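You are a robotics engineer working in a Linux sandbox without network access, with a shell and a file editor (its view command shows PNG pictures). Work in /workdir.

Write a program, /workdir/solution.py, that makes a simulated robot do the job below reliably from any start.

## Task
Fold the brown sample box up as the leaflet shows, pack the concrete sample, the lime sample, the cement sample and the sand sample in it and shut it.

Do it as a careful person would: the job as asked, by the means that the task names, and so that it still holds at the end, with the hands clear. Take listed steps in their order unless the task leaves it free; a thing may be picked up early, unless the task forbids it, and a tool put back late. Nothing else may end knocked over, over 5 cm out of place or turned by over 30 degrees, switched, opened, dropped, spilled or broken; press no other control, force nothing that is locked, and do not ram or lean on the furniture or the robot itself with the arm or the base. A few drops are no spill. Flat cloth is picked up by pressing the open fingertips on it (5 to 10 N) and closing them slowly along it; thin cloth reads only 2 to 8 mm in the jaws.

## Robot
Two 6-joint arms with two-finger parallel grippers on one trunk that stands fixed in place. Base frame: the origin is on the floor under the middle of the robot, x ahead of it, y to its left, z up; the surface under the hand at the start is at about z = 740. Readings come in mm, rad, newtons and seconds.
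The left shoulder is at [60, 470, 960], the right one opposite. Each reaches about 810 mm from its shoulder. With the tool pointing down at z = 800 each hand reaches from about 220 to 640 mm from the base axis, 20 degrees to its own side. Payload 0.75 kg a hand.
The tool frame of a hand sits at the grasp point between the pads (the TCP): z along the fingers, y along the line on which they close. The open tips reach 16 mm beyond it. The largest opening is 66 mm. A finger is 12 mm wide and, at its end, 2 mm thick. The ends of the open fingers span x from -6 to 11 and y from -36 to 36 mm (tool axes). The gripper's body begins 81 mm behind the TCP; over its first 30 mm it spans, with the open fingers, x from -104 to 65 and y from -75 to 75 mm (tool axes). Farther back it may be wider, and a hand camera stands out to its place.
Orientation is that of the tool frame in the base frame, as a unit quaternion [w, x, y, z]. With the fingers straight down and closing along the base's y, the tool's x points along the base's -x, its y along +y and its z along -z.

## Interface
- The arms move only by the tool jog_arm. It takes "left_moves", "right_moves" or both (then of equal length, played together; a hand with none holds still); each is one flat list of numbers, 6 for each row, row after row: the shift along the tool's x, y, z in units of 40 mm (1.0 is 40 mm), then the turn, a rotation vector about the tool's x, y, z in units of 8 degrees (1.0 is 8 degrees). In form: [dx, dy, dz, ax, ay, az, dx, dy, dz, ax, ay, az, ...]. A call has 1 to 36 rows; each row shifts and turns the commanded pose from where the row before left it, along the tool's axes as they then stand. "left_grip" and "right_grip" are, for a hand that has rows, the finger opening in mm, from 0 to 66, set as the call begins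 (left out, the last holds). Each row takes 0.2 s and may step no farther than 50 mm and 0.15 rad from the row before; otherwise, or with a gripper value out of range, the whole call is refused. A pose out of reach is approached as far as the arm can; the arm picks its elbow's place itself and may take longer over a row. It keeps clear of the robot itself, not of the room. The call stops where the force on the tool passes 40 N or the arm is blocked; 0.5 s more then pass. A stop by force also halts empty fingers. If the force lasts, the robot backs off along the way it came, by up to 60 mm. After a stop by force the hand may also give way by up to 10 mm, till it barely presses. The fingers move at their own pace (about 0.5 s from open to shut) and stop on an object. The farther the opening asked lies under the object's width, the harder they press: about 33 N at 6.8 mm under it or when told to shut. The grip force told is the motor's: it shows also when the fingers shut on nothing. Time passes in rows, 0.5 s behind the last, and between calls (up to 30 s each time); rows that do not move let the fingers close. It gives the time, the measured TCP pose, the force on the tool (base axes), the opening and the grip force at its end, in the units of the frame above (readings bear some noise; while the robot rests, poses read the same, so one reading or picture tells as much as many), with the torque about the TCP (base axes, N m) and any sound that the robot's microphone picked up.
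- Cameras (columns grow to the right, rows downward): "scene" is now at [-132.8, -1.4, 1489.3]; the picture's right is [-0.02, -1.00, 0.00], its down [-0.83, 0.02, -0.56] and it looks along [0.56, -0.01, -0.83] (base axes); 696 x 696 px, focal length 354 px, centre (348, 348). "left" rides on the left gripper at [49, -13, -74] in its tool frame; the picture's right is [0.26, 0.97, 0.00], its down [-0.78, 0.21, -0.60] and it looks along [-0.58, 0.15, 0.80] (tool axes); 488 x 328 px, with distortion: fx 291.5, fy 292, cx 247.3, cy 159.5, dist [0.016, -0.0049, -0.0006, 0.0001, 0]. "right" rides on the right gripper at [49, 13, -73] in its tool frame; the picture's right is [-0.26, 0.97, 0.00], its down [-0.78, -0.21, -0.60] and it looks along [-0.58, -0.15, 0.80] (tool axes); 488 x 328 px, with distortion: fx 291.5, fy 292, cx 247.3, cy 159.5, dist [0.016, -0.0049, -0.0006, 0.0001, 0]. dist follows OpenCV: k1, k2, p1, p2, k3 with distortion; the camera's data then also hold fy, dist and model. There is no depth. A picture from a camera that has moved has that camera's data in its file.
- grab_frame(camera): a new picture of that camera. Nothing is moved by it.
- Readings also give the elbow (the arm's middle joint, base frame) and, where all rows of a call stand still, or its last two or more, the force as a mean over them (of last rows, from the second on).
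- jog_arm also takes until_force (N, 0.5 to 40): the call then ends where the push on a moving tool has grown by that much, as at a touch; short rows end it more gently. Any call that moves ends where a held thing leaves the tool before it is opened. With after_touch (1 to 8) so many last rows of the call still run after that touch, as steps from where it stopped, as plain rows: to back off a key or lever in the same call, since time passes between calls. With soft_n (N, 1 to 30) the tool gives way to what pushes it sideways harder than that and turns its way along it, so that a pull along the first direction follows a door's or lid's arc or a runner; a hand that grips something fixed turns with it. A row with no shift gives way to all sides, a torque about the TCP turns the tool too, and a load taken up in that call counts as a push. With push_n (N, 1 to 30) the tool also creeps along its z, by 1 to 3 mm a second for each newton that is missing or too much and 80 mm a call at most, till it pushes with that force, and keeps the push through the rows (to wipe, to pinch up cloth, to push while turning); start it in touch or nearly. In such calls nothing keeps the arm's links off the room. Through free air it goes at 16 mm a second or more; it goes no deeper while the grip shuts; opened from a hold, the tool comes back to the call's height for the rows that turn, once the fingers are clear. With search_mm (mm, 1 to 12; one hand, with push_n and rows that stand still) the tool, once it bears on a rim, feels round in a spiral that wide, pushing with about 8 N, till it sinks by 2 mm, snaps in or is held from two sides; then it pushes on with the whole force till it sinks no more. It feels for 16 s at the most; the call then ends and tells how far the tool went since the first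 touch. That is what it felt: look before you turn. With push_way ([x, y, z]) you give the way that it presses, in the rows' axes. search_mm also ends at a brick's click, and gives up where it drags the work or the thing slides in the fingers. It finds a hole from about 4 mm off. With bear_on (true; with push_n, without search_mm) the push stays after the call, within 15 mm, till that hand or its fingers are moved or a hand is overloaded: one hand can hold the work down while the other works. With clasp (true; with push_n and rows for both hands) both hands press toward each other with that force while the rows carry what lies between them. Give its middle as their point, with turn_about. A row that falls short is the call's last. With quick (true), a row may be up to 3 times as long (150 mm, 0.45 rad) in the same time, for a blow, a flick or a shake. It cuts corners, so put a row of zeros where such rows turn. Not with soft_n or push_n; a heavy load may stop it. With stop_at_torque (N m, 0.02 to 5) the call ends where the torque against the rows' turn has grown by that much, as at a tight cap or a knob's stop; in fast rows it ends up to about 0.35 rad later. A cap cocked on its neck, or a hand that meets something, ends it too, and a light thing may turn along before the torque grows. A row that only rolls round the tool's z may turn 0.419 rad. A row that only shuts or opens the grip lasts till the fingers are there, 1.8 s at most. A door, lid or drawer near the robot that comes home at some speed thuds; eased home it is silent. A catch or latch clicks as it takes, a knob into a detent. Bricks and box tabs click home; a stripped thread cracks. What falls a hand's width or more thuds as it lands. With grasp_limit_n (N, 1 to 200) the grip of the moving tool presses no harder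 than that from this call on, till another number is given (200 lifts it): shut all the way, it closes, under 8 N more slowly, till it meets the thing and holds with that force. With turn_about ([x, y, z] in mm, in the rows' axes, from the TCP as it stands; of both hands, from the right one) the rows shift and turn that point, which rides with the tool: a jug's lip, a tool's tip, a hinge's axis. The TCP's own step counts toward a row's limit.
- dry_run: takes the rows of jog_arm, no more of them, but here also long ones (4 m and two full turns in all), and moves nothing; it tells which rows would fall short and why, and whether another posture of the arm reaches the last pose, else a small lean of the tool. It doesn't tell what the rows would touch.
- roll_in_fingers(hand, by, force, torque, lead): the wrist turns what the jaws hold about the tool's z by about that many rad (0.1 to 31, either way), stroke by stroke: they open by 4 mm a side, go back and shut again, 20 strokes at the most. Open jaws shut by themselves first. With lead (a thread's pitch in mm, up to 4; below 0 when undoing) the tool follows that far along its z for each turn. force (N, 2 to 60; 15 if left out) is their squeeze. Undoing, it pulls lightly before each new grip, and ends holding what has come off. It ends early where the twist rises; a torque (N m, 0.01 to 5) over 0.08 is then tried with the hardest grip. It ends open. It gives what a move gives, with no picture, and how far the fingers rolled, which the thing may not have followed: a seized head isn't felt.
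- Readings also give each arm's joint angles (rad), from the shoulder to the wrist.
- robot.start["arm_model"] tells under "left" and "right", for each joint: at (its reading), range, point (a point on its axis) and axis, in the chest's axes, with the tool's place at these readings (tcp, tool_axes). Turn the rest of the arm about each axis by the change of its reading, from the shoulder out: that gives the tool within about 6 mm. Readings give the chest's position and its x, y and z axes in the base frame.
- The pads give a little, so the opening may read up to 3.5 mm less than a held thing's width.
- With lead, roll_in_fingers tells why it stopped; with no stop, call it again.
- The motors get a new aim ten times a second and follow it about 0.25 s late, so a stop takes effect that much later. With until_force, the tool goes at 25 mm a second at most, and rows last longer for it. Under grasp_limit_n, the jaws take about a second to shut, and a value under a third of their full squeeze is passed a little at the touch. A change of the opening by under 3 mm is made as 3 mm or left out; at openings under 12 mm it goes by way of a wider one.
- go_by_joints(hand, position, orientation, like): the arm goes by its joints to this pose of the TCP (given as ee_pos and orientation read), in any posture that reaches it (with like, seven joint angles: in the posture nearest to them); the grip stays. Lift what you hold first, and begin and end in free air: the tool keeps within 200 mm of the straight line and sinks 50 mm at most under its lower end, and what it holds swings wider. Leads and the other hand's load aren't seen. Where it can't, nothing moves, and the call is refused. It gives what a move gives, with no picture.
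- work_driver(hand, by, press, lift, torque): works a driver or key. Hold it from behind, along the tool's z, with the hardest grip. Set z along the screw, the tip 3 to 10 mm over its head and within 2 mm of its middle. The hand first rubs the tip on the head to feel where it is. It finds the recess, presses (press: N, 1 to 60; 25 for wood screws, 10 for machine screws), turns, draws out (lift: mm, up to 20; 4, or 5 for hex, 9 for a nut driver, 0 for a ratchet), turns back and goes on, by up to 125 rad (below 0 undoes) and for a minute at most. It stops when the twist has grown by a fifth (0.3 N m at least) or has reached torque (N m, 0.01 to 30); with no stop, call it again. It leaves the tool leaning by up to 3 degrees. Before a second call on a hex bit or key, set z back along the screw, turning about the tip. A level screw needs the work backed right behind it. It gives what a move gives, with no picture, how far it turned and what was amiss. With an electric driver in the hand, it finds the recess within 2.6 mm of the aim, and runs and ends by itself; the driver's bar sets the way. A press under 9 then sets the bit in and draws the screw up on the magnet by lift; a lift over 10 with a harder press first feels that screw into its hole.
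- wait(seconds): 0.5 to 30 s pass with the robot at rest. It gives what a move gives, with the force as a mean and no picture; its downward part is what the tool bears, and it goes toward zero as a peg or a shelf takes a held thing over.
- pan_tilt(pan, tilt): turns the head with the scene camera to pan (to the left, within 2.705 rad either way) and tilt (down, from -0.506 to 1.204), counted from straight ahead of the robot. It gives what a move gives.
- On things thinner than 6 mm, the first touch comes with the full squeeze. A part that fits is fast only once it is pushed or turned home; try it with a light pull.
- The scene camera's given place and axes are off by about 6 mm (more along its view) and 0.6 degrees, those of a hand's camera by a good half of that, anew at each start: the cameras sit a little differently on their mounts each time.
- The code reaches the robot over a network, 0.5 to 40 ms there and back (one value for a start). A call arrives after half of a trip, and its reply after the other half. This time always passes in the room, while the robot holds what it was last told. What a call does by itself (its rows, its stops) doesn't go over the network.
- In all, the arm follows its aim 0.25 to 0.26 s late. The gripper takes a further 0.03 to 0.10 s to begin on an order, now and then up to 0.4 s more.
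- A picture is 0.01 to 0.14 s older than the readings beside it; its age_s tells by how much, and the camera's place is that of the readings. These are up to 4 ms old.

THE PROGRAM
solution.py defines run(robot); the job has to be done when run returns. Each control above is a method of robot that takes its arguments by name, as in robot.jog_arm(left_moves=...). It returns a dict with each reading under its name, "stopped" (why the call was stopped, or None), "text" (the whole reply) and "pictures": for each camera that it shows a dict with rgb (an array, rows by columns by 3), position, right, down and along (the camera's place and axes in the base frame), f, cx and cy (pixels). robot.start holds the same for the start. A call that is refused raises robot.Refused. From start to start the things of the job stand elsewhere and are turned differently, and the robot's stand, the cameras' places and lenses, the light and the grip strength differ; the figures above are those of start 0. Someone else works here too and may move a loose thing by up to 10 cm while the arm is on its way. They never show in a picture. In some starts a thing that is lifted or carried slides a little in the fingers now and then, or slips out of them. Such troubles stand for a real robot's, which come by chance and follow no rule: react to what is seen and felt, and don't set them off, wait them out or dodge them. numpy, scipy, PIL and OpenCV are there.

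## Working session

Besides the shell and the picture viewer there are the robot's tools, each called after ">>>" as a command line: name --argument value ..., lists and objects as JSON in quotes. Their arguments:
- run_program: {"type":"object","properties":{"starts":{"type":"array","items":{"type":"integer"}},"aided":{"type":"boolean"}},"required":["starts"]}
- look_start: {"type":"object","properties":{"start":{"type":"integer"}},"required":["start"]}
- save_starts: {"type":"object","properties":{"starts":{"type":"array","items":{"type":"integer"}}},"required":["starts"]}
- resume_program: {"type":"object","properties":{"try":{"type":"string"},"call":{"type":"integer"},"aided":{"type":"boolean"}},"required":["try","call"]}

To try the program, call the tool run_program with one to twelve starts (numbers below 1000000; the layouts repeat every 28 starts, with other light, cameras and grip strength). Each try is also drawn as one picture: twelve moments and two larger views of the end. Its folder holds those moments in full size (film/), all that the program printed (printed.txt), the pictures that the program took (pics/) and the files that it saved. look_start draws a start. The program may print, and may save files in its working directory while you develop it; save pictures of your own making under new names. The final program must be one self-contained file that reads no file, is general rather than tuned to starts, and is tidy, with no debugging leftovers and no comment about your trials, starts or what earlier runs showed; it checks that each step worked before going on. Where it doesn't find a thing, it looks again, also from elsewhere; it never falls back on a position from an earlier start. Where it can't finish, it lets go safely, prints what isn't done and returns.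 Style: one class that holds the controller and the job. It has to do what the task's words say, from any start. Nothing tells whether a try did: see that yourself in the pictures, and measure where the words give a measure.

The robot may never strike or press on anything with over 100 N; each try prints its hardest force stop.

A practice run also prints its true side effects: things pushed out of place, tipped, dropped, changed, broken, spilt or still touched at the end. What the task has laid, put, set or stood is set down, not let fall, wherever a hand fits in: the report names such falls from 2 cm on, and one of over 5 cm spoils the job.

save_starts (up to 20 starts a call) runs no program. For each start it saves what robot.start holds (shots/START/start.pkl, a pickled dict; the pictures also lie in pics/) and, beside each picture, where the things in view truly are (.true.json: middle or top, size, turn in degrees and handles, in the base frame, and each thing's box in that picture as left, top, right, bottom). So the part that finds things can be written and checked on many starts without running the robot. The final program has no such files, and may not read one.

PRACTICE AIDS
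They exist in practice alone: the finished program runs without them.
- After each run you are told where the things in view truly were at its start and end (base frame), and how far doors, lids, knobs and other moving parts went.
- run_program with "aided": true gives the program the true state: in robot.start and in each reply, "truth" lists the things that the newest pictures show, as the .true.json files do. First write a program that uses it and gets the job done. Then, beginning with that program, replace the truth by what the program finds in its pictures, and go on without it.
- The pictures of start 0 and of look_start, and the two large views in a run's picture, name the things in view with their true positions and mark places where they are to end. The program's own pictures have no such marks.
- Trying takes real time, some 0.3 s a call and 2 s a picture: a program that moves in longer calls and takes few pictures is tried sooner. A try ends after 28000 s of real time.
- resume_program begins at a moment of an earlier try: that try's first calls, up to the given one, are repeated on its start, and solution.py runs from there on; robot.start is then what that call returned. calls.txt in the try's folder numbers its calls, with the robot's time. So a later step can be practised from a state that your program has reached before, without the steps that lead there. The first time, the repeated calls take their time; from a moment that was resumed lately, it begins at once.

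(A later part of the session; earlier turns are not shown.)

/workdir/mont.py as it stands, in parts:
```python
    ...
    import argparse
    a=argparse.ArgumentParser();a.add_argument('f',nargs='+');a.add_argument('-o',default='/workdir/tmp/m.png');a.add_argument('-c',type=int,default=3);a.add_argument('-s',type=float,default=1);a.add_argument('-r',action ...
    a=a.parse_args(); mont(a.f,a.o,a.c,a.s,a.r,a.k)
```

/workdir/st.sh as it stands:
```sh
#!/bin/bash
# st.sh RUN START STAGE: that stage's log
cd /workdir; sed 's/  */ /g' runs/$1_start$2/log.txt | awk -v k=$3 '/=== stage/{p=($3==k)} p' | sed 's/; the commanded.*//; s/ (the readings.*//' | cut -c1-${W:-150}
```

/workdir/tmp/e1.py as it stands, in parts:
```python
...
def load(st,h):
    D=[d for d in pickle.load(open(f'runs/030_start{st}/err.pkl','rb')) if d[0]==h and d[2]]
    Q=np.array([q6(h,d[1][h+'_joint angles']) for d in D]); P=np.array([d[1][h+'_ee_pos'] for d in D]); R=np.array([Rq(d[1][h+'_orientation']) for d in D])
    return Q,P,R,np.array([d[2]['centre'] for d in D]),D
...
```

```bash
cd /workdir && ./st.sh 055 1 1 | head -32; ./st.sh 055 23 1 | grep -B6 -A12 TROUBLE | head -24;  ./st.sh 055 10 1 | grep -B5 -A10 TROUBLE | head -18
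```

```text
=== stage 1 after call 61
track ['scene'] 1.00 [ 343. 12.3 -171.9] 
[110] carry l(-164,-292,97)e(2,2,-2) 
[112] carry l(-190,-279,52)e(2,3,-2) 
[115] carry l(-192,-283,20)e(0,-1,1) 
[118] carry l(-191,-283,20)e(0,-1,1)w46 
[119] carry l(-191,-285,60)e(1,-3,-2)w46 
[120] carry l(-205,-310,59)e(3,1,-3)w46 
[123] carry l(-207,-312,33)e(1,0,0)w46 
[125] carry l(-207,-310,20)e(1,2,1)w46F(2,-1,4) 
[127] carry l(-206,-310,18)e(2,1,-1)w55F(3,-1,2) 
[128] carry l(-209,-311,79)e(-1,1,-1)w55 
[131] carry l(-151,-188,97)e(2,2,-2) 
[133] carry l(-168,-165,54)e(1,0,0) 
[136] carry l(-168,-165,19)e(1,0,0) 
[138] carry l(-167,-166,17)e(2,0,-2)w45 
[141] carry l(-168,-163,69)e(0,0,0)w16 stopped in row 3 (left hand): the held thing left the tool
TROUBLE carry < set_aside < clear_space < bring_box < fold_side RuntimeError('stopped in row 3 (left hand): the held thing left the tool
[142] let_go l(-166,-166,53)e(1,0,0)w26 
[143] let_go l(-166,-166,125)e(1,-1,-5)w26 
track ['scene'] 1.00 [ 343. 12.3 -171.9] 
track ['scene'] 1.01 [ 343. 12.3 -171.9] ('side', 1)=2 
track ['scene'] 1.02 [ 343. 12.2 -171.9] 
track ['scene'] 1.03 [ 343. 12.3 -171.9] ('side', 1)=3 
track ['scene'] 1.02 [ 343.1 12.3 -171.9] 
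[154] carry l(-152,-196,89)e(5,-2,-10) 
[156] carry l(-172,-173,45)e(2,-4,-9) 
[159] carry l(-173,-170,20)e(1,0,1) 
[163] carry l(-172,-170,18)e(2,-1,-1)w0 
TROUBLE carry < set_aside < clear_space < bring_box < fold_side RuntimeError('the lime sample is not in the fingers')
[164] let_go l(-168,-174,1)e(4,-4,-10)w0 
[166] let_go l(-169,-174,118)e(3,-4,-12)w0 
[129] carry r(-88,300,60)e(3,-2,-1) 
[131] carry r(-131,274,43)e(3,0,-2) 
[134] carry r(-154,262,19)e(0,-2,0) 
[136] carry r(-154,262,19)e(-1,-2,0)w46 
[137] carry r(-151,265,51)e(2,1,-11)w46 
[140] carry r(-130,342,61)e(0,0,0)w0 stopped in row 6 (right hand): the held thing left the tool
TROUBLE carry < set_aside < clear_space < bring_box < fold_side RuntimeError('stopped in row 6 (right hand): the held thing left the tool
[141] let_go r(-134,338,46)e(1,0,0)w0 
[143] let_go r(-115,352,124)e(1,0,-6)w0 
track ['scene'] 0.99 [ 474.4 153.1 -177.7] 
track ['scene'] 0.99 [ 474.1 153. -177.6] ('side', 1)=1 
track ['scene'] 1.00 [ 474.2 153.1 -177.6] 
track ['scene'] 1.00 [ 474.1 153.1 -177.6] ('side', 1)=1 
track ['scene'] 1.00 [ 474.1 153.1 -177.6] 
[154] carry r(-83,342,68)e(5,-1,-12) 
[156] carry r(-120,321,38)e(7,3,-12) 
[158] carry r(-139,310,20)e(0,-1,1) 
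[161] carry r(-140,310,20)e(0,-2,1)w45 
[162] carry r(-139,312,54)e(1,0,-8)w45 
track ['scene'] 1.00 [ 485.6 166. -180.1] 
[104] carry r(-36,412,97)e(5,-2,-2) 
[106] carry r(-38,380,54)e(5,-3,0) 
[108] carry r(-44,385,25)e(-1,2,6) 
[112] carry r(-41,382,16)e(2,-1,-3)w0 
TROUBLE carry < set_aside < clear_space < bring_box < fold_side RuntimeError('the concrete sample is not in the fingers')
[114] let_go r(-38,380,7)e(3,-2,-1)w0 
[116] let_go r(-40,381,125)e(2,-1,-5)w0 
track ['scene'] 1.00 [ 485.6 166. -180.1] 
track ['scene'] 1.00 [ 485.2 166. -180.1] ('side', 1)=2 
track ['scene'] 1.00 [ 485.2 165.9 -180.1] 
track ['scene'] 1.00 [ 485.1 166. -180.1] ('side', 1)=2 
track ['scene'] 1.00 [ 485.1 166. -180.1] 
[125] carry r(-26,360,96)e(3,-3,-3) 
[127] carry r(-31,328,52)e(1,-2,-2) 
[130] carry r(-31,330,19)e(1,0,0) 
```

```bash
cd /workdir && ./st.sh 055 3 10 | tail -4; ./st.sh 055 21 10 | tail -3; echo; ./st.sh 055 0 9 | head -48
```

```text
wait5 
[912] raise_back_wall r(3,255,157)e(3,2,-8) bw=43 lid=8 
[914] lift_off l(1,-15,27)e(1,-3,-1)w0 box(392,56,-178.0,t0) 
track ['scene'] 0.99 [ 393.9 62.1 -177.1] back wall=35 lid=16 
[1209] raise_back_wall l(-5,257,152)e(-5,1,-10) fl=50 bw=44 lid=6 
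[1211] lift_off r(5,-9,29)e(3,1,1)w0 box(400,-73,1.0,t0) 
track ['scene'] 0.97 [399.1 -73.8 0.9] back wall=39 lid=10 

=== stage 9 after call 540
track ['scene'] 0.99 [402.8 -82.6 2.4] 
track ['scene'] 1.00 [402.6 -82.7 2.4] 
[866] bear_down r(10,181,2)e(0,-4,-1)w0F(0,4,22) 
track ['scene'] 0.99 [404.7 -82.9 3. ] 
[874] lift_edge l(-9,286,1)e(1,-1,2)w26F(-4,5,8) box(406,-87,3.0,t0) 
[876] lift_edge l(-10,279,1)e(0,-3,2)w29F(-5,25,11) r(10,182,1)e(0,-3,-2)w0F(3,-12,22) 
[878] lift_edge l(-33,241,22)e(-23,-31,-1)w26F(-1,1,-4) box(408,-88,4.0,t0) 
[880] lift_edge l(-10,286,15)e(0,-1,0)w26 r(9,183,2)e(-1,-2,-1)w0F(-1,3,22) 
track ['scene', 'left'] 0.99 [407. -85. 4.1] flap=18 
[883] raise_panel l(-8,277,7)e(2,13,-8)w28F(-1,9,-8) box(409,-91,3.0,t0) fl=10 
[884] lead l(-13,246,26)e(-3,-14,7)w26F(1,5,-8) box(411,-93,4.0,t0) fl=0 
[885] lead l(-13,242,26)e(-3,-13,4)w26F(5,-5,-5) 
[885] lead l(-17,240,26)e(-7,-10,3)w26F(4,-5,-2) 
[886] lead l(-13,243,21)e(-3,-1,-1)w26F(1,-2,2) 
[887] lead l(-12,244,21)e(-2,0,-2)w26F(-1,1,1) 
[888] lead l(-10,243,23)e(0,-1,0)w26F(-2,2,-1) 
[892] raise_panel l(-15,283,82)e(-5,4,-8)w26 
[894] lift_off r(12,179,25)e(-1,-2,-3)w0 box(409,-98,4.0,t0) 
track ['scene'] 0.79 [405.6 -94.2 3.4] 
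track ['scene'] 0.79 [405.5 -94.5 3.3] 
track ['scene', 'left'] 0.99 [406.3 -94.7 3.5] flap=1 
TROUBLE check_folds < fold_flap RuntimeError('the card has sprung back too far')
track ['scene'] 0.99 [405.8 -94.6 3.4] 
track ['scene'] 0.99 [405.8 -94.7 3.4] flap=2 
track ['scene'] 0.99 [405.8 -94.7 3.4] 
track ['scene'] 0.99 [405.8 -94.7 3.4] flap=2 
track ['scene'] 0.99 [405.8 -94.7 3.4] 
track ['scene'] 0.98 [406.2 -94.7 3.6] 
[914] slide_box l(-5,195,13)e(-5,4,-7)w0 r(-6,-14,11)e(-5,-4,-9)w0 
[917] slide_box l(1,191,4)e(1,1,0)w0 r(2,-9,7)e(2,1,3)w0 
[918] slide_box l(1,190,3)e(1,0,-1)w0F(0,0,5) r(1,-10,4)e(1,0,0)w0F(0,-1,6) 
[920] slide_box l(12,231,3)e(4,11,-1)w0F(4,-8,2) r(-16,29,4)e(-11,9,0)w0F(-4,-6,6) box(397,-63,-2.0,t0) 
track ['scene'] 1.01 [395.2 -60.3 -1.9] 
[921] lift_off l(-1,198,25)e(-3,2,-4)w0 r(-8,-8,28)e(-2,-1,-1)w0 
track ['scene'] 0.98 [393.9 -60.2 -2.2] 
track ['scene'] 1.00 [394. -60.2 -2.2] 
[935] bear_down r(12,181,2)e(2,-4,-1)w0F(1,4,19) box(396,-65,-2.0,t0) 
track ['scene'] 1.00 [395.4 -61.7 -1.6] 
[943] lift_edge l(-8,286,1)e(2,-1,2)w26F(-2,2,6) 
[945] lift_edge l(-10,279,1)e(0,-3,2)w29F(-4,21,9) r(13,183,3)e(2,-3,0)w0F(4,-9,20) box(397,-66,-2.0,t0) 
[947] lift_edge l(-32,239,21)e(-22,-33,-2)w26F(0,0,-7) box(400,-69,0.0,t0) 
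[948] lift_edge l(-11,287,14)e(-1,0,-2)w26 r(11,184,3)e(0,-2,0)w0F(3,7,18) 
track ['scene', 'left'] 1.01 [398.7 -65.8 0.2] flap=17 
[952] raise_panel l(-13,253,19)e(-3,-11,4)w26F(1,-1,-4) box(401,-70,0.0,t0) 
[953] lead l(-12,253,20)e(-2,-7,1)w26F(0,1,-4) 
[953] lead l(-12,250,22)e(-2,-5,0)w26F(5,-5,-3) 
[954] lead l(-14,246,22)e(-4,-4,0)w26F(5,-4,-4) 
```

```bash
cd /workdir && for s in 3 23 10; do ./st.sh 055 $s 9 | grep -v "^track \['scene'\] [01]\...\? *\[[^]]*\] *$" | head -19; done
```

```text
=== stage 9 after call 468
[787] bear_down l(-10,182,3)e(0,-3,0)w0F(0,4,23) box(401,70,177.0,t0) 
[794] lift_edge r(9,287,0)e(-1,0,1)w27F(6,6,20) 
[796] lift_edge r(8,279,0)e(-2,-3,1)w32F(7,28,20) l(-9,182,1)e(2,-3,-2)w0F(-3,-10,22) 
[799] lift_edge r(9,278,13)e(-1,6,-10)w29F(-3,17,-5) fl=21 
[800] lift_edge r(10,287,13)e(0,0,-2)w26 l(-9,182,3)e(1,-3,0)w0F(1,1,24) fl=5 
track ['scene', 'right'] 1.01 [ 403. 76. -183.1] flap=3 
[806] lift_edge r(8,286,0)e(-2,-1,1)w26F(4,5,10) 
[809] lift_edge r(8,279,1)e(-2,-3,2)w32F(6,30,15) l(-8,184,2)e(2,-2,-1)w0F(-6,-9,21) 
[811] lift_edge r(23,250,23)e(13,-22,0)w27F(-2,7,-3) box(404,71,175.0,t0) fl=84 
[813] lift_edge r(9,287,16)e(-1,0,0)w26 l(-4,186,2)e(6,0,-1)w0F(-1,7,22) fl=40 
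track ['scene', 'right'] 1.00 [ 405.8 77. -184.9] flap=38 
[816] raise_panel r(8,260,16)e(-2,-4,1)w26F(-2,1,-8) fl=64 
[817] lead r(10,256,20)e(0,-4,1)w27F(-2,2,-8) fl=72 
[818] lead r(11,253,21)e(1,-2,0)w27F(-7,-2,-6) fl=77 
[819] lead r(11,250,22)e(1,0,-1)w27F(-6,-1,-6) box(404,72,175.0,t0) fl=84 
[820] lead r(12,245,22)e(2,1,-1)w27F(-5,1,-4) fl=99 
[820] lead r(13,244,22)e(3,0,0)w27F(0,7,-5) 
[821] lead r(12,243,23)e(2,-1,1)w27F(1,5,-4) fl=102 
=== stage 9 after call 478
[798] bear_down l(-11,183,2)e(-1,-2,-1)w0F(-8,12,16) box(408,64,-178.0,t0) 
travel box(408,65,-178.0,t0) 
[806] lift_edge r(10,287,1)e(0,0,2)w26F(7,5,15) 
[808] lift_edge r(12,276,1)e(2,-6,2)w29F(5,22,13) l(-10,184,2)e(0,-2,-1)w0F(-5,-7,19) box(408,66,-178.0,t0) 
[810] lift_edge r(34,237,20)e(24,-35,-3)w26F(0,0,-5) box(409,66,-178.0,t0) 
[812] lift_edge r(12,288,13)e(2,1,-2)w26 l(-10,183,2)e(0,-2,-1)w0F(-2,4,19) box(408,66,-178.0,t0) 
track ['scene', 'right'] 1.01 [ 409.7 65.4 -178.5] flap=0 
travel box(408,67,-178.0,t0) 
[818] lift_edge r(8,287,0)e(-2,0,1)w26F(4,1,9) 
[820] lift_edge r(11,276,1)e(1,-6,2)w29F(7,25,13) l(-11,187,3)e(2,-1,0)w0F(-6,-6,17) box(410,69,-179.0,t0) 
[822] lift_edge r(37,234,20)e(27,-38,-3)w26F(1,0,-4) box(413,78,178.0,t0) 
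[824] lift_edge r(11,292,11)e(1,5,-4)w26 l(2,194,3)e(14,6,0)w0F(1,8,18) 
track ['scene', 'right'] 0.98 [ 413.7 74.4 -182.6] flap=36 
[827] raise_panel r(10,256,19)e(0,-9,4)w26F(0,0,-5) 
[828] lead r(11,256,19)e(1,-4,1)w26F(0,2,-6) 
[828] lead r(15,253,18)e(5,-2,-4)w26F(-5,-5,-7) 
[829] lead r(17,249,17)e(7,0,-6)w26F(-6,-6,-13) 
[830] lead r(18,247,17)e(8,3,-6)w26F(-5,-4,-20) box(412,78,177.0,t0) 
=== stage 9 after call 493
[804] bear_down l(-13,184,3)e(-3,-1,0)w0F(3,-2,21) box(424,82,-179.0,t0) 
[812] lift_edge r(12,287,1)e(2,0,2)w27F(11,8,25) 
[813] lift_edge r(7,277,21)e(0,0,0)w26 l(-12,179,20)e(0,0,0)w0 stopped in row 5 (right hand): the force on the tool passed its limit at 40 N
TROUBLE lift_edge < <genexpr> < raise_panel < fold_flap RuntimeError('stopped in row 5 (right hand): the force on the tool passed its limit at 40 N
[814] let_go l(-13,188,7)e(0,0,0)w0 box(424,81,-179.0,t0) 
[817] let_go l(-4,156,124)e(3,-2,-6)w0 box(424,84,-179.0,t0) 
[818] let_go r(6,269,8)e(0,-4,2)w40 
[820] let_go r(18,280,129)e(2,-2,-1)w40 
track ['scene'] 0.99 [ 422.9 80.1 -180.1] flap=5 
track ['scene'] 0.99 [ 422.8 80.2 -180.1] flap=6 
[836] bear_down l(-11,184,3)e(-1,-1,1)w0F(-2,4,23) 
travel box(424,85,-179.0,t0) 
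[843] lift_edge r(9,284,2)e(-1,-3,3)w26F(1,1,17) 
[846] lift_edge r(9,279,2)e(-1,-3,3)w30F(10,28,25) l(-11,184,2)e(-1,-1,0)w0F(-1,-12,24) 
[848] lift_edge r(9,279,12)e(-1,7,-11)w28F(-7,17,-6) fl=16 
[849] lift_edge r(12,286,14)e(2,-1,-1)w26 l(-10,184,3)e(0,-1,0)w0F(-3,7,22) box(424,85,-180.0,t0) fl=1 
track ['scene', 'right'] 1.00 [ 423.6 80.5 -180.3] flap=4 
[855] lift_edge r(8,285,2)e(-2,-2,3)w26F(11,7,18) 
```

```bash
cd /workdir && F='^track \[.scene.\] [01]\...\? *\[[^]]*\] *$'; for s in 0 1 10; do ./st.sh 055 $s 7 | grep -v "$F" | grep -v "slide_box\|^travel" | head -21 | cut -c1-120; done
```

```text
=== stage 7 after call 424
[696] bear_down r(35,165,3)e(0,-1,0)w0F(2,7,20) box(403,-70,2.0,t0) 
[705] lift_edge l(-128,189,0)e(0,1,1)F(0,0,10) 
[707] lift_edge l(-120,191,0)e(3,3,1)F(-21,5,6) r(33,163,2)e(-2,-3,-1)w0F(14,6,18) box(402,-71,2.0,t0) 
[709] lift_edge l(-76,209,24)e(37,21,-1)F(0,0,-4) box(398,-71,-1.0,t0) W-=6 
[710] lift_edge l(-129,188,16)e(0,0,-1) r(35,161,2)e(0,-5,-1)w0F(1,0,26) 
track ['scene', 'left'] 1.08 [398.8 -67.5 0.1] ('wing', -1)=15 
[714] raise_panel l(-115,189,13)e(-10,1,-3)F(-8,1,-7) box(401,-71,-1.0,t0) W-=27 
[714] lead l(-97,186,24)e(3,-2,3)F(-9,0,-2) box(406,-75,-2.0,t0) W-=53 
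[715] lead l(-84,188,26)e(11,0,2)F(-1,-9,-4) W-=75 
[716] lead l(-81,193,25)e(8,5,0)F(-1,-9,-4) W-=80 
[717] lead l(-76,193,26)e(7,5,1)F(-2,-7,-1) W-=91 
[718] lead l(-75,192,22)e(2,4,-1)F(-4,-1,6) W-=94 
[719] lead l(-76,191,16)e(-5,3,-4)F(-4,-1,6) W-=93 
[720] lead l(-77,188,11)e(-10,0,-4)F(-10,7,7) W-=88 
[721] raise_panel l(-81,184,0)e(-17,-4,-5)F(-5,9,8) W-=59 
[727] raise_panel l(-124,193,82)e(-4,5,-8) W-=50 
[729] lift_off r(39,157,25)e(-2,-1,-3)w0 box(404,-79,-2.0,t0) 
track ['scene', 'left'] 0.99 [402.3 -76. -1.7] ('wing', -1)=51 
TROUBLE check_folds < fold_wing RuntimeError('the card has sprung back too far')
track ['scene'] 0.99 [400.5 -75.9 -1.9] ('wing', -1)=50 
=== stage 7 after call 425
[710] bear_down l(-35,163,2)e(0,-3,-1)w0F(-6,9,18) box(401,61,179.0,t0) 
[718] lift_edge r(129,190,0)e(1,2,1)F(2,2,18) 
[720] lift_edge r(121,191,0)e(-2,3,1)F(24,7,14) l(-34,162,3)e(1,-4,0)w0F(-9,0,19) box(400,62,180.0,t0) 
[723] lift_edge r(111,197,16)e(-2,9,-8)F(15,1,-4) box(397,61,-178.0,t0) W+=28 
[724] lift_edge r(128,192,12)e(0,4,-4) l(-36,161,2)e(-1,-6,-1)w0F(3,-5,26) W+=8 
track ['scene', 'right'] 1.02 [ 403.9 61.1 -178.6] ('wing', 1)=25 
[727] raise_panel r(113,189,11)e(8,1,-6)F(7,0,-8) box(400,62,-178.0,t0) W+=26 
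[728] lead r(95,188,25)e(-6,0,4)F(6,-2,-3) box(403,63,-177.0,t0) W+=61 
[729] lead r(85,190,26)e(-10,2,2)F(1,-8,-2) W+=76 
[730] lead r(83,192,24)e(-6,4,-1)F(2,-8,-3) W+=78 
[731] lead r(79,192,25)e(-4,4,1)F(2,-6,-3) W+=89 
[732] lead r(74,192,22)e(-3,4,0)F(4,-2,6) W+=102 
[733] lead r(74,191,17)e(3,3,-2)F(5,1,7) W+=105 
[734] lead r(75,188,12)e(7,0,-3)F(8,5,7) W+=110 
[735] raise_panel r(81,183,0)e(17,-5,-5)F(7,8,10) W+=60 
[740] raise_panel r(123,191,82)e(2,3,-8) box(402,63,-177.0,t0) W+=57 
[743] lift_off l(-39,159,27)e(1,-1,-1)w0 box(400,67,-177.0,t0) 
track ['scene', 'right'] 1.01 [ 404.3 66.8 -176.9] ('wing', 1)=59 
TROUBLE check_folds < fold_wing RuntimeError('the card has sprung back too far')
track ['scene'] 0.99 [ 403.2 67.2 -176.7] ('wing', 1)=60 
=== stage 7 after call 370
[627] bear_down l(-35,162,4)e(0,-4,1)w0F(0,1,19) box(424,63,-179.0,t0) 
[635] lift_edge r(128,186,2)e(-1,-2,3)F(0,0,8) 
[636] lift_edge r(120,190,1)e(-3,2,2)F(21,7,9) l(-36,161,3)e(0,-5,0)w0F(-11,3,19) box(423,64,-179.0,t0) 
[639] lift_edge r(113,191,19)e(1,3,-5)F(17,2,-2) box(422,64,-178.0,t0) W+=31 
[640] lift_edge r(131,187,17)e(3,-1,0) l(-38,160,3)e(-2,-7,0)w0F(1,-1,24) W+=11 
track ['scene', 'right'] 1.02 [ 422.8 60.1 -178.1] ('wing', 1)=14 
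[643] raise_panel r(116,188,9)e(11,0,-8)F(9,3,-11) box(430,70,-177.0,t0) 
[644] lead r(78,193,33)e(-23,5,12)F(-2,0,-4) box(431,71,-177.0,t0) 
[645] lead r(83,191,29)e(-12,3,5)F(-3,-2,-1) 
[646] lead r(83,193,25)e(-6,5,0)F(0,0,2) 
[647] lead r(81,192,23)e(-1,4,-2)F(1,-1,3) 
[648] lead r(80,190,19)e(3,2,-4)F(0,0,3) 
[649] lead r(75,189,16)e(3,1,-3)F(-1,0,3) 
[650] lead r(74,188,12)e(7,0,-3)F(3,4,3) 
[651] raise_panel r(78,183,5)e(15,-5,0)F(3,9,14) W+=5 
[656] raise_panel r(123,191,82)e(2,3,-8) W+=8 
[659] lift_off l(-49,152,25)e(-4,-5,-3)w0 box(428,75,-177.0,t0) 
track ['scene', 'right'] 1.03 [ 428.4 69.3 -177.4] ('wing', 1)=6 
TROUBLE check_folds < fold_wing RuntimeError('the card has sprung back too far')
track ['scene'] 0.99 [ 427.4 69.8 -177.3] ('wing', 1)=9 
```

```bash
cd /workdir && ls pics tmp/*.png 2>/dev/null | head -40; ls runs/001* runs/002* | head -30
```

```text
tmp/all0.png
tmp/all1.png
tmp/avg.png
tmp/m.png
tmp/o0.png
tmp/o10.png
tmp/o11.png
tmp/o12.png
tmp/o18.png
tmp/o19.png
tmp/o20.png
tmp/o24.png
tmp/o25.png
tmp/o26.png
tmp/o3.png
tmp/o4.png
tmp/o5.png
tmp/o7.png

pics:ls: cannot access 'runs/001*': No such file or directory
ls: cannot access 'runs/002*': No such file or directory
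```

```bash
cd /workdir && ls runs | head -5; ls start0/pics shots/1/pics; python3 -c "
import cv2,glob
im=cv2.imread('shots/1/pics/000_scene.png'); print(im.shape)
"; ls runs/055_start1/pics | head -24 | tr '\n' ' '
```

```text
003_start0
004_start0
005_start0
006_start0
007_start0
shots/1/pics:
000_left.json
000_left.png
000_left.true.json
000_right.json
000_right.png
000_right.true.json
000_scene.json
000_scene.png
000_scene.true.json

start0/pics:
000_left.json
000_left.png
000_right.json
000_right.png
000_scene.json
000_scene.png
(696, 696, 3)
000_left.json 000_left.png 000_right.json 000_right.png 000_scene.json 000_scene.png 004_scene.json 004_scene.png 008_left.json 008_left.png 011_left.json 011_left.png 015_left.json 015_left.png 019_left.json 019_left.png 024_left.json 024_left.png 028_left.json 028_left.png 031_left.json 031_left.png 035_left.json 035_left.png 
```

```bash
cd /workdir && python3 - <<'EOF'
import cv2,glob,numpy as np
best=[]
for f in glob.glob('runs/00[34]_start0/pics/*t.png')+glob.glob('runs/055_start1/pics/*t.png'):
    im=cv2.imread(f); g=cv2.cvtColor(im,cv2.COLOR_BGR2GRAY).astype(float)
    e=(np.abs(cv2.Laplacian(cv2.GaussianBlur(g,(0,0),1),cv2.CV_64F))>3).mean(); best.append((e,f))
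best.sort(reverse=True); print(best[:4])
im=cv2.imread(best[0][1]); cv2.imwrite('tmp/leaf.png',cv2.resize(im,None,fx=2,fy=2,interpolation=cv2.INTER_CUBIC))
EOF
```

```text
[(np.float64(0.2732094662135146), 'runs/003_start0/pics/011_left.png'), (np.float64(0.24689499200319873), 'runs/003_start0/pics/004_left.png'), (np.float64(0.24559551179528188), 'runs/003_start0/pics/009_left.png'), (np.float64(0.2423405637744902), 'runs/003_start0/pics/006_left.png')]
```

View /workdir/tmp/leaf.png

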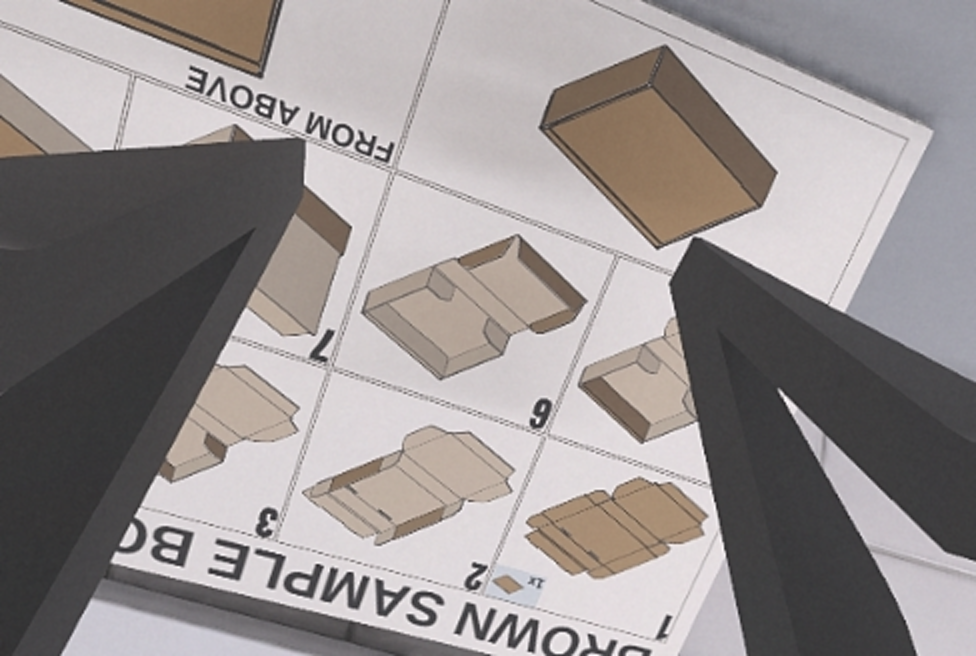

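```bash
cd /workdir && F='^track \[.scene.\] [01]\...\? *\[[^]]*\] *$'; ./st.sh 055 5 4 | grep -v "$F" | cut -c1-130; ./st.sh 055 5 7 | grep -v "$F" | grep -v "slide_box\|^travel" | cut -c1-120 | sed -n '12,22p;30,40p'; ./st.sh 055 23 4 | grep -v "$F" | cut -c1-130 | head -22
```

```text
=== stage 4 after call 280
[489] bear_down r(1,-50,4)e(0,0,1)w0F(-4,-2,23) 
[499] fold_ear l(56,89,14)e(7,6,2) BE+=65 
[501] fold_ear l(73,134,15)e(2,2,3) BE+=30 
[504] fold_ear l(65,50,15)e(4,6,3) BE+=131 
[506] fold_ear l(82,45,10)e(3,4,-2)w15 BE+=161 S+=78 
wait3 
[510] fold_ear l(62,46,14)e(1,2,2)w55 BE+=132 
[512] fold_ear l(53,90,88)e(-1,1,-2)w55 BE+=92 
[520] fold_ear l(-50,86,9)e(0,3,-3) BE-=75 
[522] fold_ear l(-70,132,9)e(1,0,-3) BE-=35 
[526] fold_ear l(-61,44,11)e(0,0,-1) 
[527] fold_ear l(-81,40,11)e(-1,-1,-1)w16 S-=85 
wait3 
[532] fold_ear l(-62,44,7)e(-1,0,-5)w56 
[533] fold_ear l(-56,88,87)e(-3,0,-3)w56 
[535] lift_off r(-1,-53,25)e(-2,-2,-3)w0 box(424,-63,-3.0,t0) 
track ['scene', 'left'] 1.00 [424.6 -61.4 -1.9] ('back ear', 1)=90 ('back ear', -1)=90 
track ['scene', 'left'] 1.02 [419.8 -62.5 -4.1] ('wing', -1)=-1 
[709] lift_edge l(-130,185,0)e(-1,-3,1)F(2,-2,5) 
[710] lift_edge l(-122,190,1)e(2,2,2)F(-17,0,9) r(30,164,3)e(-5,-4,0)w0F(4,-9,22) box(418,-64,-5.0,t0) 
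[713] lift_edge l(-90,211,22)e(22,23,-3)F(0,0,-5) box(415,-62,-7.0,t0) 
[714] lift_edge l(-145,180,17)e(-16,-8,1) r(33,166,3)e(-2,-2,0)w0F(-7,-2,22) box(417,-61,-7.0,t0) 
track ['scene', 'left'] 0.97 [418.1 -61.2 -5.9] ('wing', -1)=19 
[718] raise_panel l(-112,185,17)e(-7,-3,0)F(0,0,-5) 
[718] lead l(-98,191,21)e(2,3,0)F(-1,1,-3) 
[719] lead l(-90,193,23)e(5,5,-1)F(5,-5,-3) 
[720] lead l(-85,192,24)e(4,4,-1)F(7,-4,-4) 
[721] lead l(-81,190,25)e(2,2,1)F(3,-3,-4) 
TROUBLE check_folds < fold_wing RuntimeError('the card has sprung back too far')
track ['scene'] 0.99 [425.9 -68.6 -8.4] ('wing', -1)=4 
track ['scene'] 0.99 [426. -68.7 -8.4] ('wing', -1)=4 
settle box(429,-72,-10.0,t0) 
[763] lift_off l(-24,183,28)e(-4,-4,-1)w0 r(23,-19,27)e(2,2,-2)w0 
[776] bear_down r(39,163,3)e(4,-3,0)w0F(6,10,20) 
[786] lift_edge l(-129,183,1)e(-1,-5,2)F(-1,1,8) 
[787] lift_edge l(-122,187,1)e(2,-1,2)F(-17,2,10) r(37,161,3)e(2,-4,0)w0F(5,-3,22) box(407,-75,0.0,t0) 
[790] lift_edge l(-112,197,15)e(1,9,-10)F(-14,-1,-5) box(401,-73,-4.0,t0) W-=27 
[791] lift_edge l(-129,189,15)e(0,1,-1) r(40,160,3)e(5,-6,0)w0F(-9,-8,25) W-=8 
track ['scene', 'left'] 1.01 [403.1 -72.2 -3. ] ('wing', -1)=41 
=== stage 4 after call 247
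[447] bear_down l(-1,-53,3)e(-1,-3,0)w0F(4,-3,22) 
[458] fold_ear r(48,83,13)e(-1,0,1) BE+=77 S+=86 
[460] fold_ear r(70,131,12)e(-1,-1,0) BE+=36 
[463] fold_ear r(58,45,14)e(-3,0,2) BE+=130 S+=83 
[464] fold_ear r(78,40,13)e(-1,-1,1)w16 BE+=160 S+=85 
wait3 
[469] fold_ear r(60,46,9)e(-2,1,-3)w56 BE+=132 
[470] fold_ear r(53,87,90)e(-1,-1,0)w56 BE+=91 
[478] fold_ear r(-51,87,12)e(-1,5,0) BE-=71 
[480] fold_ear r(-69,135,14)e(2,3,2) BE-=33 
[484] fold_ear r(-59,47,12)e(2,3,0) 
[485] fold_ear r(-80,48,5)e(0,6,-7)w15 S-=89 
wait3 
[490] fold_ear r(-57,48,8)e(4,3,-4)w56 S-=88 
[491] fold_ear r(-49,93,82)e(4,5,-8)w56 
[493] lift_off l(0,-57,26)e(2,-4,-2)w0 box(413,54,-178.0,t0) 
track ['scene', 'right'] 1.00 [ 413.9 51.5 -177.9] ('back ear', 1)=90 ('back ear', -1)=40 
TROUBLE check_folds < fold_ears < <lambda> RuntimeError('the card has sprung back too far')
track ['scene'] 1.00 [ 414.2 51.9 -178. ] ('back ear', 1)=90 ('back ear', -1)=38 
track ['scene'] 1.00 [ 414.2 51.9 -178. ] ('back ear', 1)=90 ('back ear', -1)=38 
[516] bear_down l(2,-52,3)e(2,-2,0)w0F(3,-3,22) 
```

```bash
cd /workdir && cat mont.py; cat > tmp/show.py <<'EOF'
"""show.py RUN lo hi [cam]: montage of the program's pictures taken between calls lo and hi"""
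import sys,pickle,cv2,numpy as np
P=[p for p in pickle.load(open(f'/workdir/runs/{sys.argv[1]}/pics.pkl','rb')) if int(sys.argv[2])<=p[3]<=int(sys.argv[3]) and (len(sys.argv)<5 or p[0] in sys.argv[4] or (sys.argv[4]=='hand' and p[0]!='scene'))]
ims=[]
for c,p,r,n,box,folds,T in P[-6:]:
    im=np.ascontiguousarray(p['rgb'][...,::-1]); im=cv2.resize(im[230:394,226:470],(488,328),interpolation=cv2.INTER_CUBIC) if c=='scene' else im.copy()
    cv2.putText(im,f'{n} {c}',(4,16),0,.5,(0,0,255),1); ims.append(im)
while len(ims)%3 and len(ims)>3: ims.append(0*ims[0])
cv2.imwrite('/workdir/tmp/m.png',np.vstack([np.hstack(ims[i:i+3]) for i in range(0,len(ims),3)])); print([p[3] for p in P])
EOF
grep "=== stage" runs/055_start5/log.txt | tr '\n' ' '; python3 tmp/show.py 055_start5 275 318 hand
```

```text
import sys,glob
from PIL import Image, ImageDraw
def mont(files,out,cols=3,scale=1.0,rot=False,crop=None):
    ims=[]
    for f in files:
        im=Image.open(f).convert('RGB')
        if crop: im=im.crop(crop)
        if rot: im=im.rotate(180)
        if scale!=1: im=im.resize((int(im.width*scale),int(im.height*scale)),Image.LANCZOS)
        ImageDraw.Draw(im).text((3,3),f.split('/')[-1],fill=(255,0,0))
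        ims.append(im)
    w=max(i.width for i in ims);h=max(i.height for i in ims)
    W=Image.new('RGB',(w*min(cols,len(ims)),h*((len(ims)+cols-1)//cols)))
    for i,im in enumerate(ims): W.paste(im,(w*(i%cols),h*(i//cols)))
    W.save(out)
if __name__=='__main__':
    import argparse
    a=argparse.ArgumentParser();a.add_argument('f',nargs='+');a.add_argument('-o',default='/workdir/tmp/m.png');a.add_argument('-c',type=int,default=3);a.add_argument('-s',type=float,default=1);a.add_argument('-r',action='store_true');a.add_argument('-k',type=int,nargs=4)
    a=a.parse_args(); mont(a.f,a.o,a.c,a.s,a.r,a.k)
=== stage 0 after call 0 === stage 1 after call 60 === stage 2 after call 194 === stage 3 after call 242 === stage 4 after call 280 === stage 5 after call 318 === stage 6 after call 393 === stage 7 after call 405 [280, 318]
```

View /workdir/tmp/m.png

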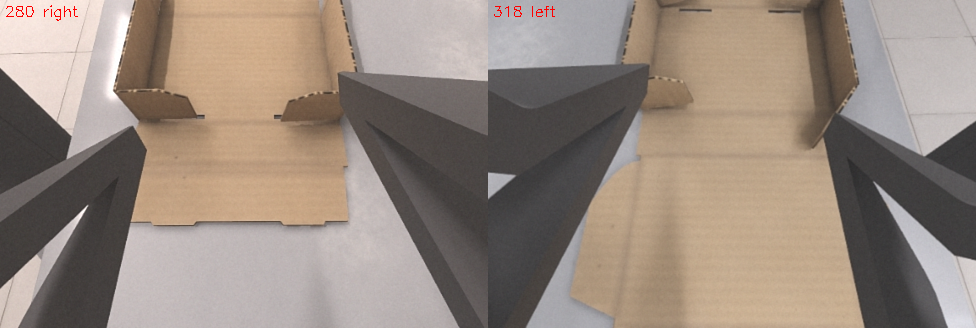

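```bash
cd /workdir && F='^track \[.scene.\] [01]\...\? *\[[^]]*\] *$'; ./st.sh 055 13 5 | grep -v "$F" | cut -c1-130 | head -24; ./st.sh 055 21 5 | grep -v "$F" | grep -v "slide_box\|^travel" | cut -c1-130 | sed -n '11,75p'
```

```text
=== stage 5 after call 225
[443] bear_down r(0,57,3)e(0,2,0)w0F(1,0,28) box(410,55,180.0,t0) 
[451] crease_wall_top l(-1,-167,-2)e(-1,1,-1)F(4,-5,5) 
[452] crease_wall_top l(2,-162,-1)e(2,1,0)F(3,-17,2) r(0,58,3)e(0,2,0)w0F(2,7,27) 
[457] crease_wall_top l(2,-135,42)e(2,16,5)F(-1,-6,0) box(410,54,180.0,t0) iw=15 wt=49 
[459] crease_wall_top l(7,-117,42)e(7,13,2)F(6,-4,1) r(0,58,3)e(0,2,0)w0F(0,0,25) wt=19 iw=-1 
[460] lead l(1,-121,42)e(1,4,0)F(6,-4,2) 
[461] lead l(1,-117,42)e(1,0,-1)F(5,-4,1) 
[462] lead l(0,-111,44)e(0,0,1)F(6,-4,1) 
[463] lead l(0,-108,43)e(0,2,0)F(5,-2,2) 
[465] crease_wall_top l(1,-150,67)e(1,0,-3) r(-1,58,4)e(-1,3,1)w0F(1,-1,26) 
track ['scene'] 1.05 [ 416. 52. -180.3] front wall=-0 wall top=21 inner wall=-3 
TROUBLE fold_front RuntimeError('the finger slips off the edge of the card')
[466] let_go l(1,-118,74)e(-1,1,-1) 
[468] let_go l(3,-130,126)e(2,0,-4) 
[469] let_go r(1,52,8)e(0,-1,1)w0 box(411,54,180.0,t0) 
[471] let_go r(3,83,127)e(2,1,-3)w0 box(409,53,180.0,t0) 
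track ['scene'] 1.00 [ 414.8 51.1 -180.2] front wall=1 wall top=19 inner wall=-4 
track ['scene'] 1.00 [ 414.8 51.1 -180.2] front wall=1 wall top=19 inner wall=-4 
[485] bear_down r(2,57,2)e(2,2,0)w0F(0,-3,26) 
settle box(410,53,180.0,t0) 
[494] lift_edge l(-10,-159,-2)e(-10,-37,-1)F(19,-26,23) box(413,50,178.0,t0) iw=-5 wt=6 
[495] lift_edge l(-15,-129,19)e(0,0,0) r(0,64,21)e(0,0,0)w0 box(413,49,178.0,t0) stopped in row 2 (left hand): the force on the to
TROUBLE lift_edge < <genexpr> < raise_panel < fold_front RuntimeError('stopped in row 2 (left hand): the force on the tool passed 
[564] crease_wall_top r(0,-149,69)e(0,1,-1) l(1,59,1)e(1,4,-2)w0F(-3,0,24) iw=1 wt=50 
track ['scene'] 1.04 [423.8 -51.6 2.1] front wall=1 wall top=49 inner wall=1 
[570] lift_edge r(3,-125,1)e(3,-4,2)F(-7,-6,6) fw=1 wt=60 iw=2 
[572] lift_edge r(0,-117,0)e(0,0,1)F(-6,-20,9) l(2,57,2)e(2,3,-1)w0F(-1,6,25) fw=2 wt=73 
[576] lift_edge r(-11,-84,30)e(-11,19,-1)F(1,-5,-5) box(424,-52,2.0,t0) iw=1 wt=50 fw=72 FE+=86 
[577] lift_edge r(-1,-121,18)e(-1,1,-2) l(1,58,1)e(2,4,-1)w0F(-2,2,23) fw=34 FE+=84 
track ['scene', 'right'] 1.01 [423.8 -51.4 2. ] front wall=34 
[581] raise_panel r(-1,-93,21)e(-1,2,-2)F(0,-2,-5) fw=57 
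[582] lead r(-2,-88,26)e(-2,1,-2)F(0,-2,-7) box(424,-52,2.0,t1) fw=65 
[583] lead r(-2,-76,31)e(-2,5,-1)F(7,2,-6) bw=1 fw=87 FE+=91 FE-=90 
[584] lead r(-1,-76,34)e(-1,4,2)F(8,3,-7) wt=49 fw=85 FE+=88 FE-=89 
[584] lead r(-2,-78,33)e(-2,3,1)F(4,1,-4) fw=83 
[588] raise_panel r(0,-110,88)e(0,2,-2) box(424,-52,2.0,t0) fw=44 FE+=84 FE-=87 
track ['scene'] 1.02 [424.3 -51.4 2. ] front wall=43 wall top=50 inner wall=1 
[597] roll_front r(-2,-44,70)e(-2,6,4)w54F(-6,-6,4) wt=64 iw=3 fw=79 FE+=87 S+=82 
[598] roll_front r(1,-60,45)e(1,-2,0)w51F(-7,-7,4) box(425,-52,2.0,t0) fw=84 FE+=90 FE-=90 
[599] roll_front r(3,-60,45)e(3,-2,-1)w51F(1,-4,4) wt=62 fw=86 FE+=93 FE-=93 
[600] roll_front r(1,-56,39)e(1,-1,1)w47F(0,-4,-1) wt=67 iw=6 fw=91 FE+=100 FE-=100 S-=84 S+=84 
[601] roll_front r(2,-55,37)e(2,0,5)w45F(-5,-9,7) iw=17 
[602] roll_front r(4,-56,30)e(4,-1,5)w43F(-7,-12,14) wt=79 iw=21 FE+=100 FE-=100 S+=88 S-=88 
[603] roll_front r(4,-57,20)e(4,-1,1)w36F(-5,-9,11) box(425,-52,3.0,t0) wt=98 iw=24 FE+=94 FE-=94 S+=91 S-=91 
[606] roll_front r(3,-57,11)e(3,0,-2)w34F(4,-2,8) box(425,-51,3.0,t0) iw=42 FE+=92 FE-=92 
[608] roll_front r(-4,-58,3)e(-4,0,-4)w31F(-2,-7,3) box(424,-50,2.0,t0) iw=52 fw=88 wt=97 FE-=90 FE+=90 
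[611] roll_front r(-3,-61,3)e(-3,0,-3)w23 box(425,-50,2.0,t0) iw=68 wt=92 bw=0 
[612] roll_front r(-3,-61,3)e(-3,2,-5)w23 iw=69 wt=91 
[613] roll_front r(-3,-61,4)e(-3,3,-4)w21 iw=76 wt=87 
[614] roll_front r(-3,-63,4)e(-3,4,-5)w18 iw=86 wt=80 
[616] roll_front r(-2,-66,4)e(-2,2,-5)w13 fw=89 iw=103 wt=71 
[617] roll_front r(-2,-68,5)e(-2,1,-5)w8 box(425,-49,2.0,t0) iw=110 
[618] roll_front r(-3,-68,4)e(-3,1,-6)w8F(11,10,0) box(424,-49,2.0,t0) 
[620] roll_front r(-3,-68,3)e(-3,0,-7)w9F(10,10,1) box(424,-50,2.0,t0) 
[621] roll_front r(-3,-68,4)e(-3,1,-6)w9F(10,10,0) iw=109 
[622] roll_front r(-5,-71,4)e(-5,-2,-6)w24 wt=70 
[624] roll_front r(-2,-68,76)e(-2,0,-4)w24 S-=90 
[626] lift_off l(-2,62,26)e(-3,2,-2)w0 box(421,-43,2.0,t0) iw=63 wt=54 fw=52 FE+=85 FE-=87 S+=87 S-=86 
track ['scene'] 1.00 [420.1 -43. 1.8] front wall=53 wall top=53 inner wall=59 
TROUBLE fold_front RuntimeError('the inner wall has sprung out')
track ['scene'] 1.00 [419.8 -42.6 1.7] front wall=52 wall top=52 inner wall=59 
track ['scene'] 1.00 [419.8 -42.7 1.7] front wall=52 wall top=52 inner wall=59 
[646] lift_off l(-6,191,26)e(-1,2,-3)w0 r(-5,-11,27)e(-1,-1,-2)w0 
[659] bear_down l(1,57,2)e(1,2,-1)w0F(1,-4,22) 
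settle fw=51 
[669] roll_front r(-1,-48,67)e(-1,2,1)w55F(-5,-5,4) box(401,-68,2.0,t0) wt=53 iw=60 fw=68 FE-=89 FE+=86 S+=85 
[670] roll_front r(0,-61,44)e(0,-3,-2)w51F(-4,-6,4) fw=80 FE+=88 
[671] roll_front r(0,-59,44)e(0,-1,-2)w52F(-4,-7,2) fw=84 
[672] roll_front r(-1,-57,37)e(-1,-1,-1)w48F(-4,-6,-2) fw=88 FE+=90 FE-=90 
[673] roll_front r(1,-56,32)e(1,-1,0)w46F(-2,-6,-1) 
[674] roll_front r(1,-56,27)e(1,-1,2)w43F(-5,-9,4) fw=87 
[675] roll_front r(2,-56,22)e(2,0,3)w36F(-6,-10,6) wt=60 iw=68 fw=90 FE+=94 FE-=94 
[676] roll_front r(3,-57,14)e(3,0,2)w33F(-5,-11,6) iw=76 fw=88 wt=67 FE+=90 FE-=90 S+=87 S-=87 
[678] roll_front r(1,-58,6)e(1,1,-1)w30F(-2,-8,-1) box(401,-67,2.0,t0) iw=80 wt=69 
[682] roll_front r(-1,-61,4)e(-1,-1,-3)w26 box(402,-67,2.0,t0) iw=88 S-=88 S+=88 
[682] roll_front r(-2,-62,4)e(-2,0,-4)w21 iw=92 wt=70 
[685] roll_front r(-1,-64,4)e(-1,0,-4)w16 iw=98 fw=89 wt=73 
[686] roll_front r(-1,-65,5)e(-1,1,-4)w15 iw=99 
[687] roll_front r(-1,-67,5)e(-1,1,-5)w10 iw=109 wt=70 
[688] roll_front r(-2,-67,5)e(-2,1,-5)w8 fw=90 wt=71 
[689] roll_front r(-3,-68,4)e(-3,0,-6)w8F(7,9,-1) box(401,-67,1.0,t0) 
[691] roll_front r(-3,-68,5)e(-3,1,-5)w9F(6,7,0) box(401,-68,1.0,t0) 
[692] roll_front r(-4,-68,4)e(-4,0,-6)w9F(6,7,0) box(400,-68,1.0,t0) 
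[693] roll_front r(-4,-73,4)e(-4,-5,-6)w24 wt=70 
[695] roll_front r(-1,-71,76)e(-1,-2,-4)w24 box(400,-67,1.0,t0) 
[697] lift_off l(4,56,37)e(4,-2,9)w0 box(399,-63,1.0,t0) iw=64 wt=54 fw=52 FE+=85 FE-=87 S+=87 S-=86 
track ['scene'] 1.00 [397.1 -62.5 0.6] front wall=53 wall top=52 inner wall=59 
TROUBLE fold_front RuntimeError('the inner wall has sprung out')
```

```bash
cd /workdir && for s in 0 1 3 5 10 21 23; do echo "# $s"; (./st.sh 055 $s 5 | grep -v "^track" | tail -6; ./st.sh 055 $s 6 | grep -v "^track\|===" | grep "=\|click,\|: click" | head -3) | sed 's/roll_front//; s/e([-0-9,]*)//; s/box([^)]*)//;s/F([^)]*)//' | tr '\n' '|' | cut -c1-420; echo; done; ./st.sh 055 0 5 | grep -B7 -A8 TROUBLE | cut -c1-130
```

```text
# 0
[656]  r(3,-68,12)w8 |[657]  r(3,-67,12)w8 |[658]  r(3,-67,12)w8 |[660]  r(-3,-71,8)w24 iw=103 wt=76 |[661]  r(-1,-69,76)w24 |[663] lift_off l(4,54,39)w0  wt=77 iw=102 |[678] click_front r(-1,-65,47)w40  wt=81 iw=98 heard: click, click|[679] click_front r(-2,-65,46)w41 wt=84 iw=95 |[680] click_front r(-2,-65,46)w41 wt=85 iw=94 |

# 1
[668]  l(2,-67,7)w8 |[670]  l(1,-67,7)w9 wt=78 |[671]  l(1,-67,7)w9  |[673]  l(4,-72,6)w24 iw=100 wt=79 |[674]  l(0,-69,75)w24 |[676] lift_off r(-8,57,36)w0  |[691] click_front l(0,-66,47)w40  wt=81 iw=98 heard: click, click|[692] click_front l(0,-66,46)w40 wt=89 iw=90 |[693] click_front l(0,-67,46)w40 wt=90 iw=89 |

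# 3
[588]  l(3,-69,6)w8  |[589]  l(2,-69,6)w9  |[590]  l(3,-69,6)w9 |[592]  l(5,-71,6)w24 iw=99 |[593]  l(1,-69,77)w24 |[596] lift_off r(-2,56,23)w0  wt=80 |[611] click_front l(-2,-66,46)w40 wt=84 iw=95 heard: click, click|[612] click_front l(-2,-67,46)w39  wt=88 iw=91 |[613] click_front l(-1,-67,46)w39 wt=92 iw=88 |

# 5
[637]  r(-3,-68,4)w8  |[638]  r(-3,-69,5)w8 |[640]  r(-3,-68,5)w9 |[641]  r(-5,-73,4)w24 iw=103 wt=76 |[643]  r(-1,-69,77)w24 S-=89 |[645] lift_off l(-2,50,29)w0 wt=76 iw=102 |[658] click_front r(1,-65,48)w40 wt=78 iw=101 |[659] click_front r(1,-65,47)w40 wt=81 iw=98 heard: click, click|[660] click_front r(1,-65,48)w40 wt=85 iw=94 |

# 10
[586]  l(2,-69,4)w8 |[587]  l(3,-69,4)w8 |[588]  l(4,-70,5)w9  |[590]  l(4,-72,5)w24 iw=98 |[591]  l(1,-69,77)w24 |[594] lift_off r(5,59,19)w0  bw=0 |[609] click_front l(-4,-66,47)w40 wt=85 iw=94 |[610] click_front l(-4,-67,46)w39 wt=90 iw=89 |

# 21
[739]  r(-2,-69,4)w8  wt=71 S+=88 |[741]  r(-2,-69,4)w9  |[742]  r(-2,-69,4)w9 |[743]  r(-4,-72,4)w24 iw=105 wt=74 |[745]  r(-1,-69,77)w24 |[747] lift_off l(2,56,35)w0  wt=75 iw=104 |[762] click_front r(1,-65,47)w40 wt=81 iw=98 heard: click, click|[765] click_front r(1,-65,47)w39 wt=85 iw=94 |[767] click_front r(0,-65,90)w40  wt=87 iw=92 S-=89 |

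# 23
[645]  l(1,-67,11)w8  |[646]  l(1,-67,11)w8 |[647]  l(1,-67,11)w9 |[649]  l(3,-71,7)w24 iw=101 wt=78 |[650]  l(1,-68,77)w24 |[652] lift_off r(-7,56,35)w0  bw=0 |settle wt=79 |[667] click_front l(1,-66,46)w40 wt=82 iw=97 heard: click, click|[668] click_front l(0,-65,46)w40 wt=86 iw=93 |

track ['scene'] 1.03 [402.7 -56.4 0.9] front wall=41 wall top=49 inner wall=1 
[579] roll_front r(-1,-46,68)e(-1,4,2)w54F(-5,-4,3) wt=63 iw=3 fw=80 FE+=88 
[580] roll_front r(0,-61,44)e(0,-3,-2)w51F(-4,-6,6) wt=68 iw=4 FE+=90 FE-=88 
[581] roll_front r(1,-60,44)e(1,-2,-2)w51F(-6,-6,3) wt=67 fw=82 FE+=91 
[582] roll_front r(2,-56,40)e(2,0,2)w48F(0,-4,-1) iw=6 fw=91 FE+=100 FE-=98 S+=84 
[583] roll_front r(2,-55,34)e(2,0,2)w45F(-3,-6,4) wt=78 iw=10 FE-=99 S+=87 S-=87 
[587] roll_front r(8,-63,42)e(0,0,0)w42 box(405,-59,1.0,t0) wt=88 iw=14 FE+=98 FE-=98 S+=90 S-=90 stopped in row 1 (right hand): t
TROUBLE roll_front < fold_front RuntimeError('stopped in row 1 (right hand): the held thing left the tool
[589] let_go l(1,52,6)e(0,0,0)w0 
[591] let_go l(0,83,125)e(-1,1,-5)w0 wt=89 fw=90 FE+=90 FE-=96 
[592] let_go r(6,-54,28)e(0,0,0)w52 box(406,-58,1.0,t0) wt=87 iw=11 FE-=94 S-=89 
[594] let_go r(2,-77,127)e(-3,0,-3)w51 box(403,-44,1.0,t0) iw=6 wt=51 fw=52 FE+=86 FE-=87 S+=88 S-=86 
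track ['scene'] 0.80 [400.6 -40.8 0.6] 
track ['scene'] 0.80 [400.5 -40.4 0.6] 
track ['scene'] 0.98 [400.5 -40.7 0.6] front wall=51 wall top=52 inner wall=60 
track ['scene'] 0.98 [400.5 -40.7 0.6] 
```

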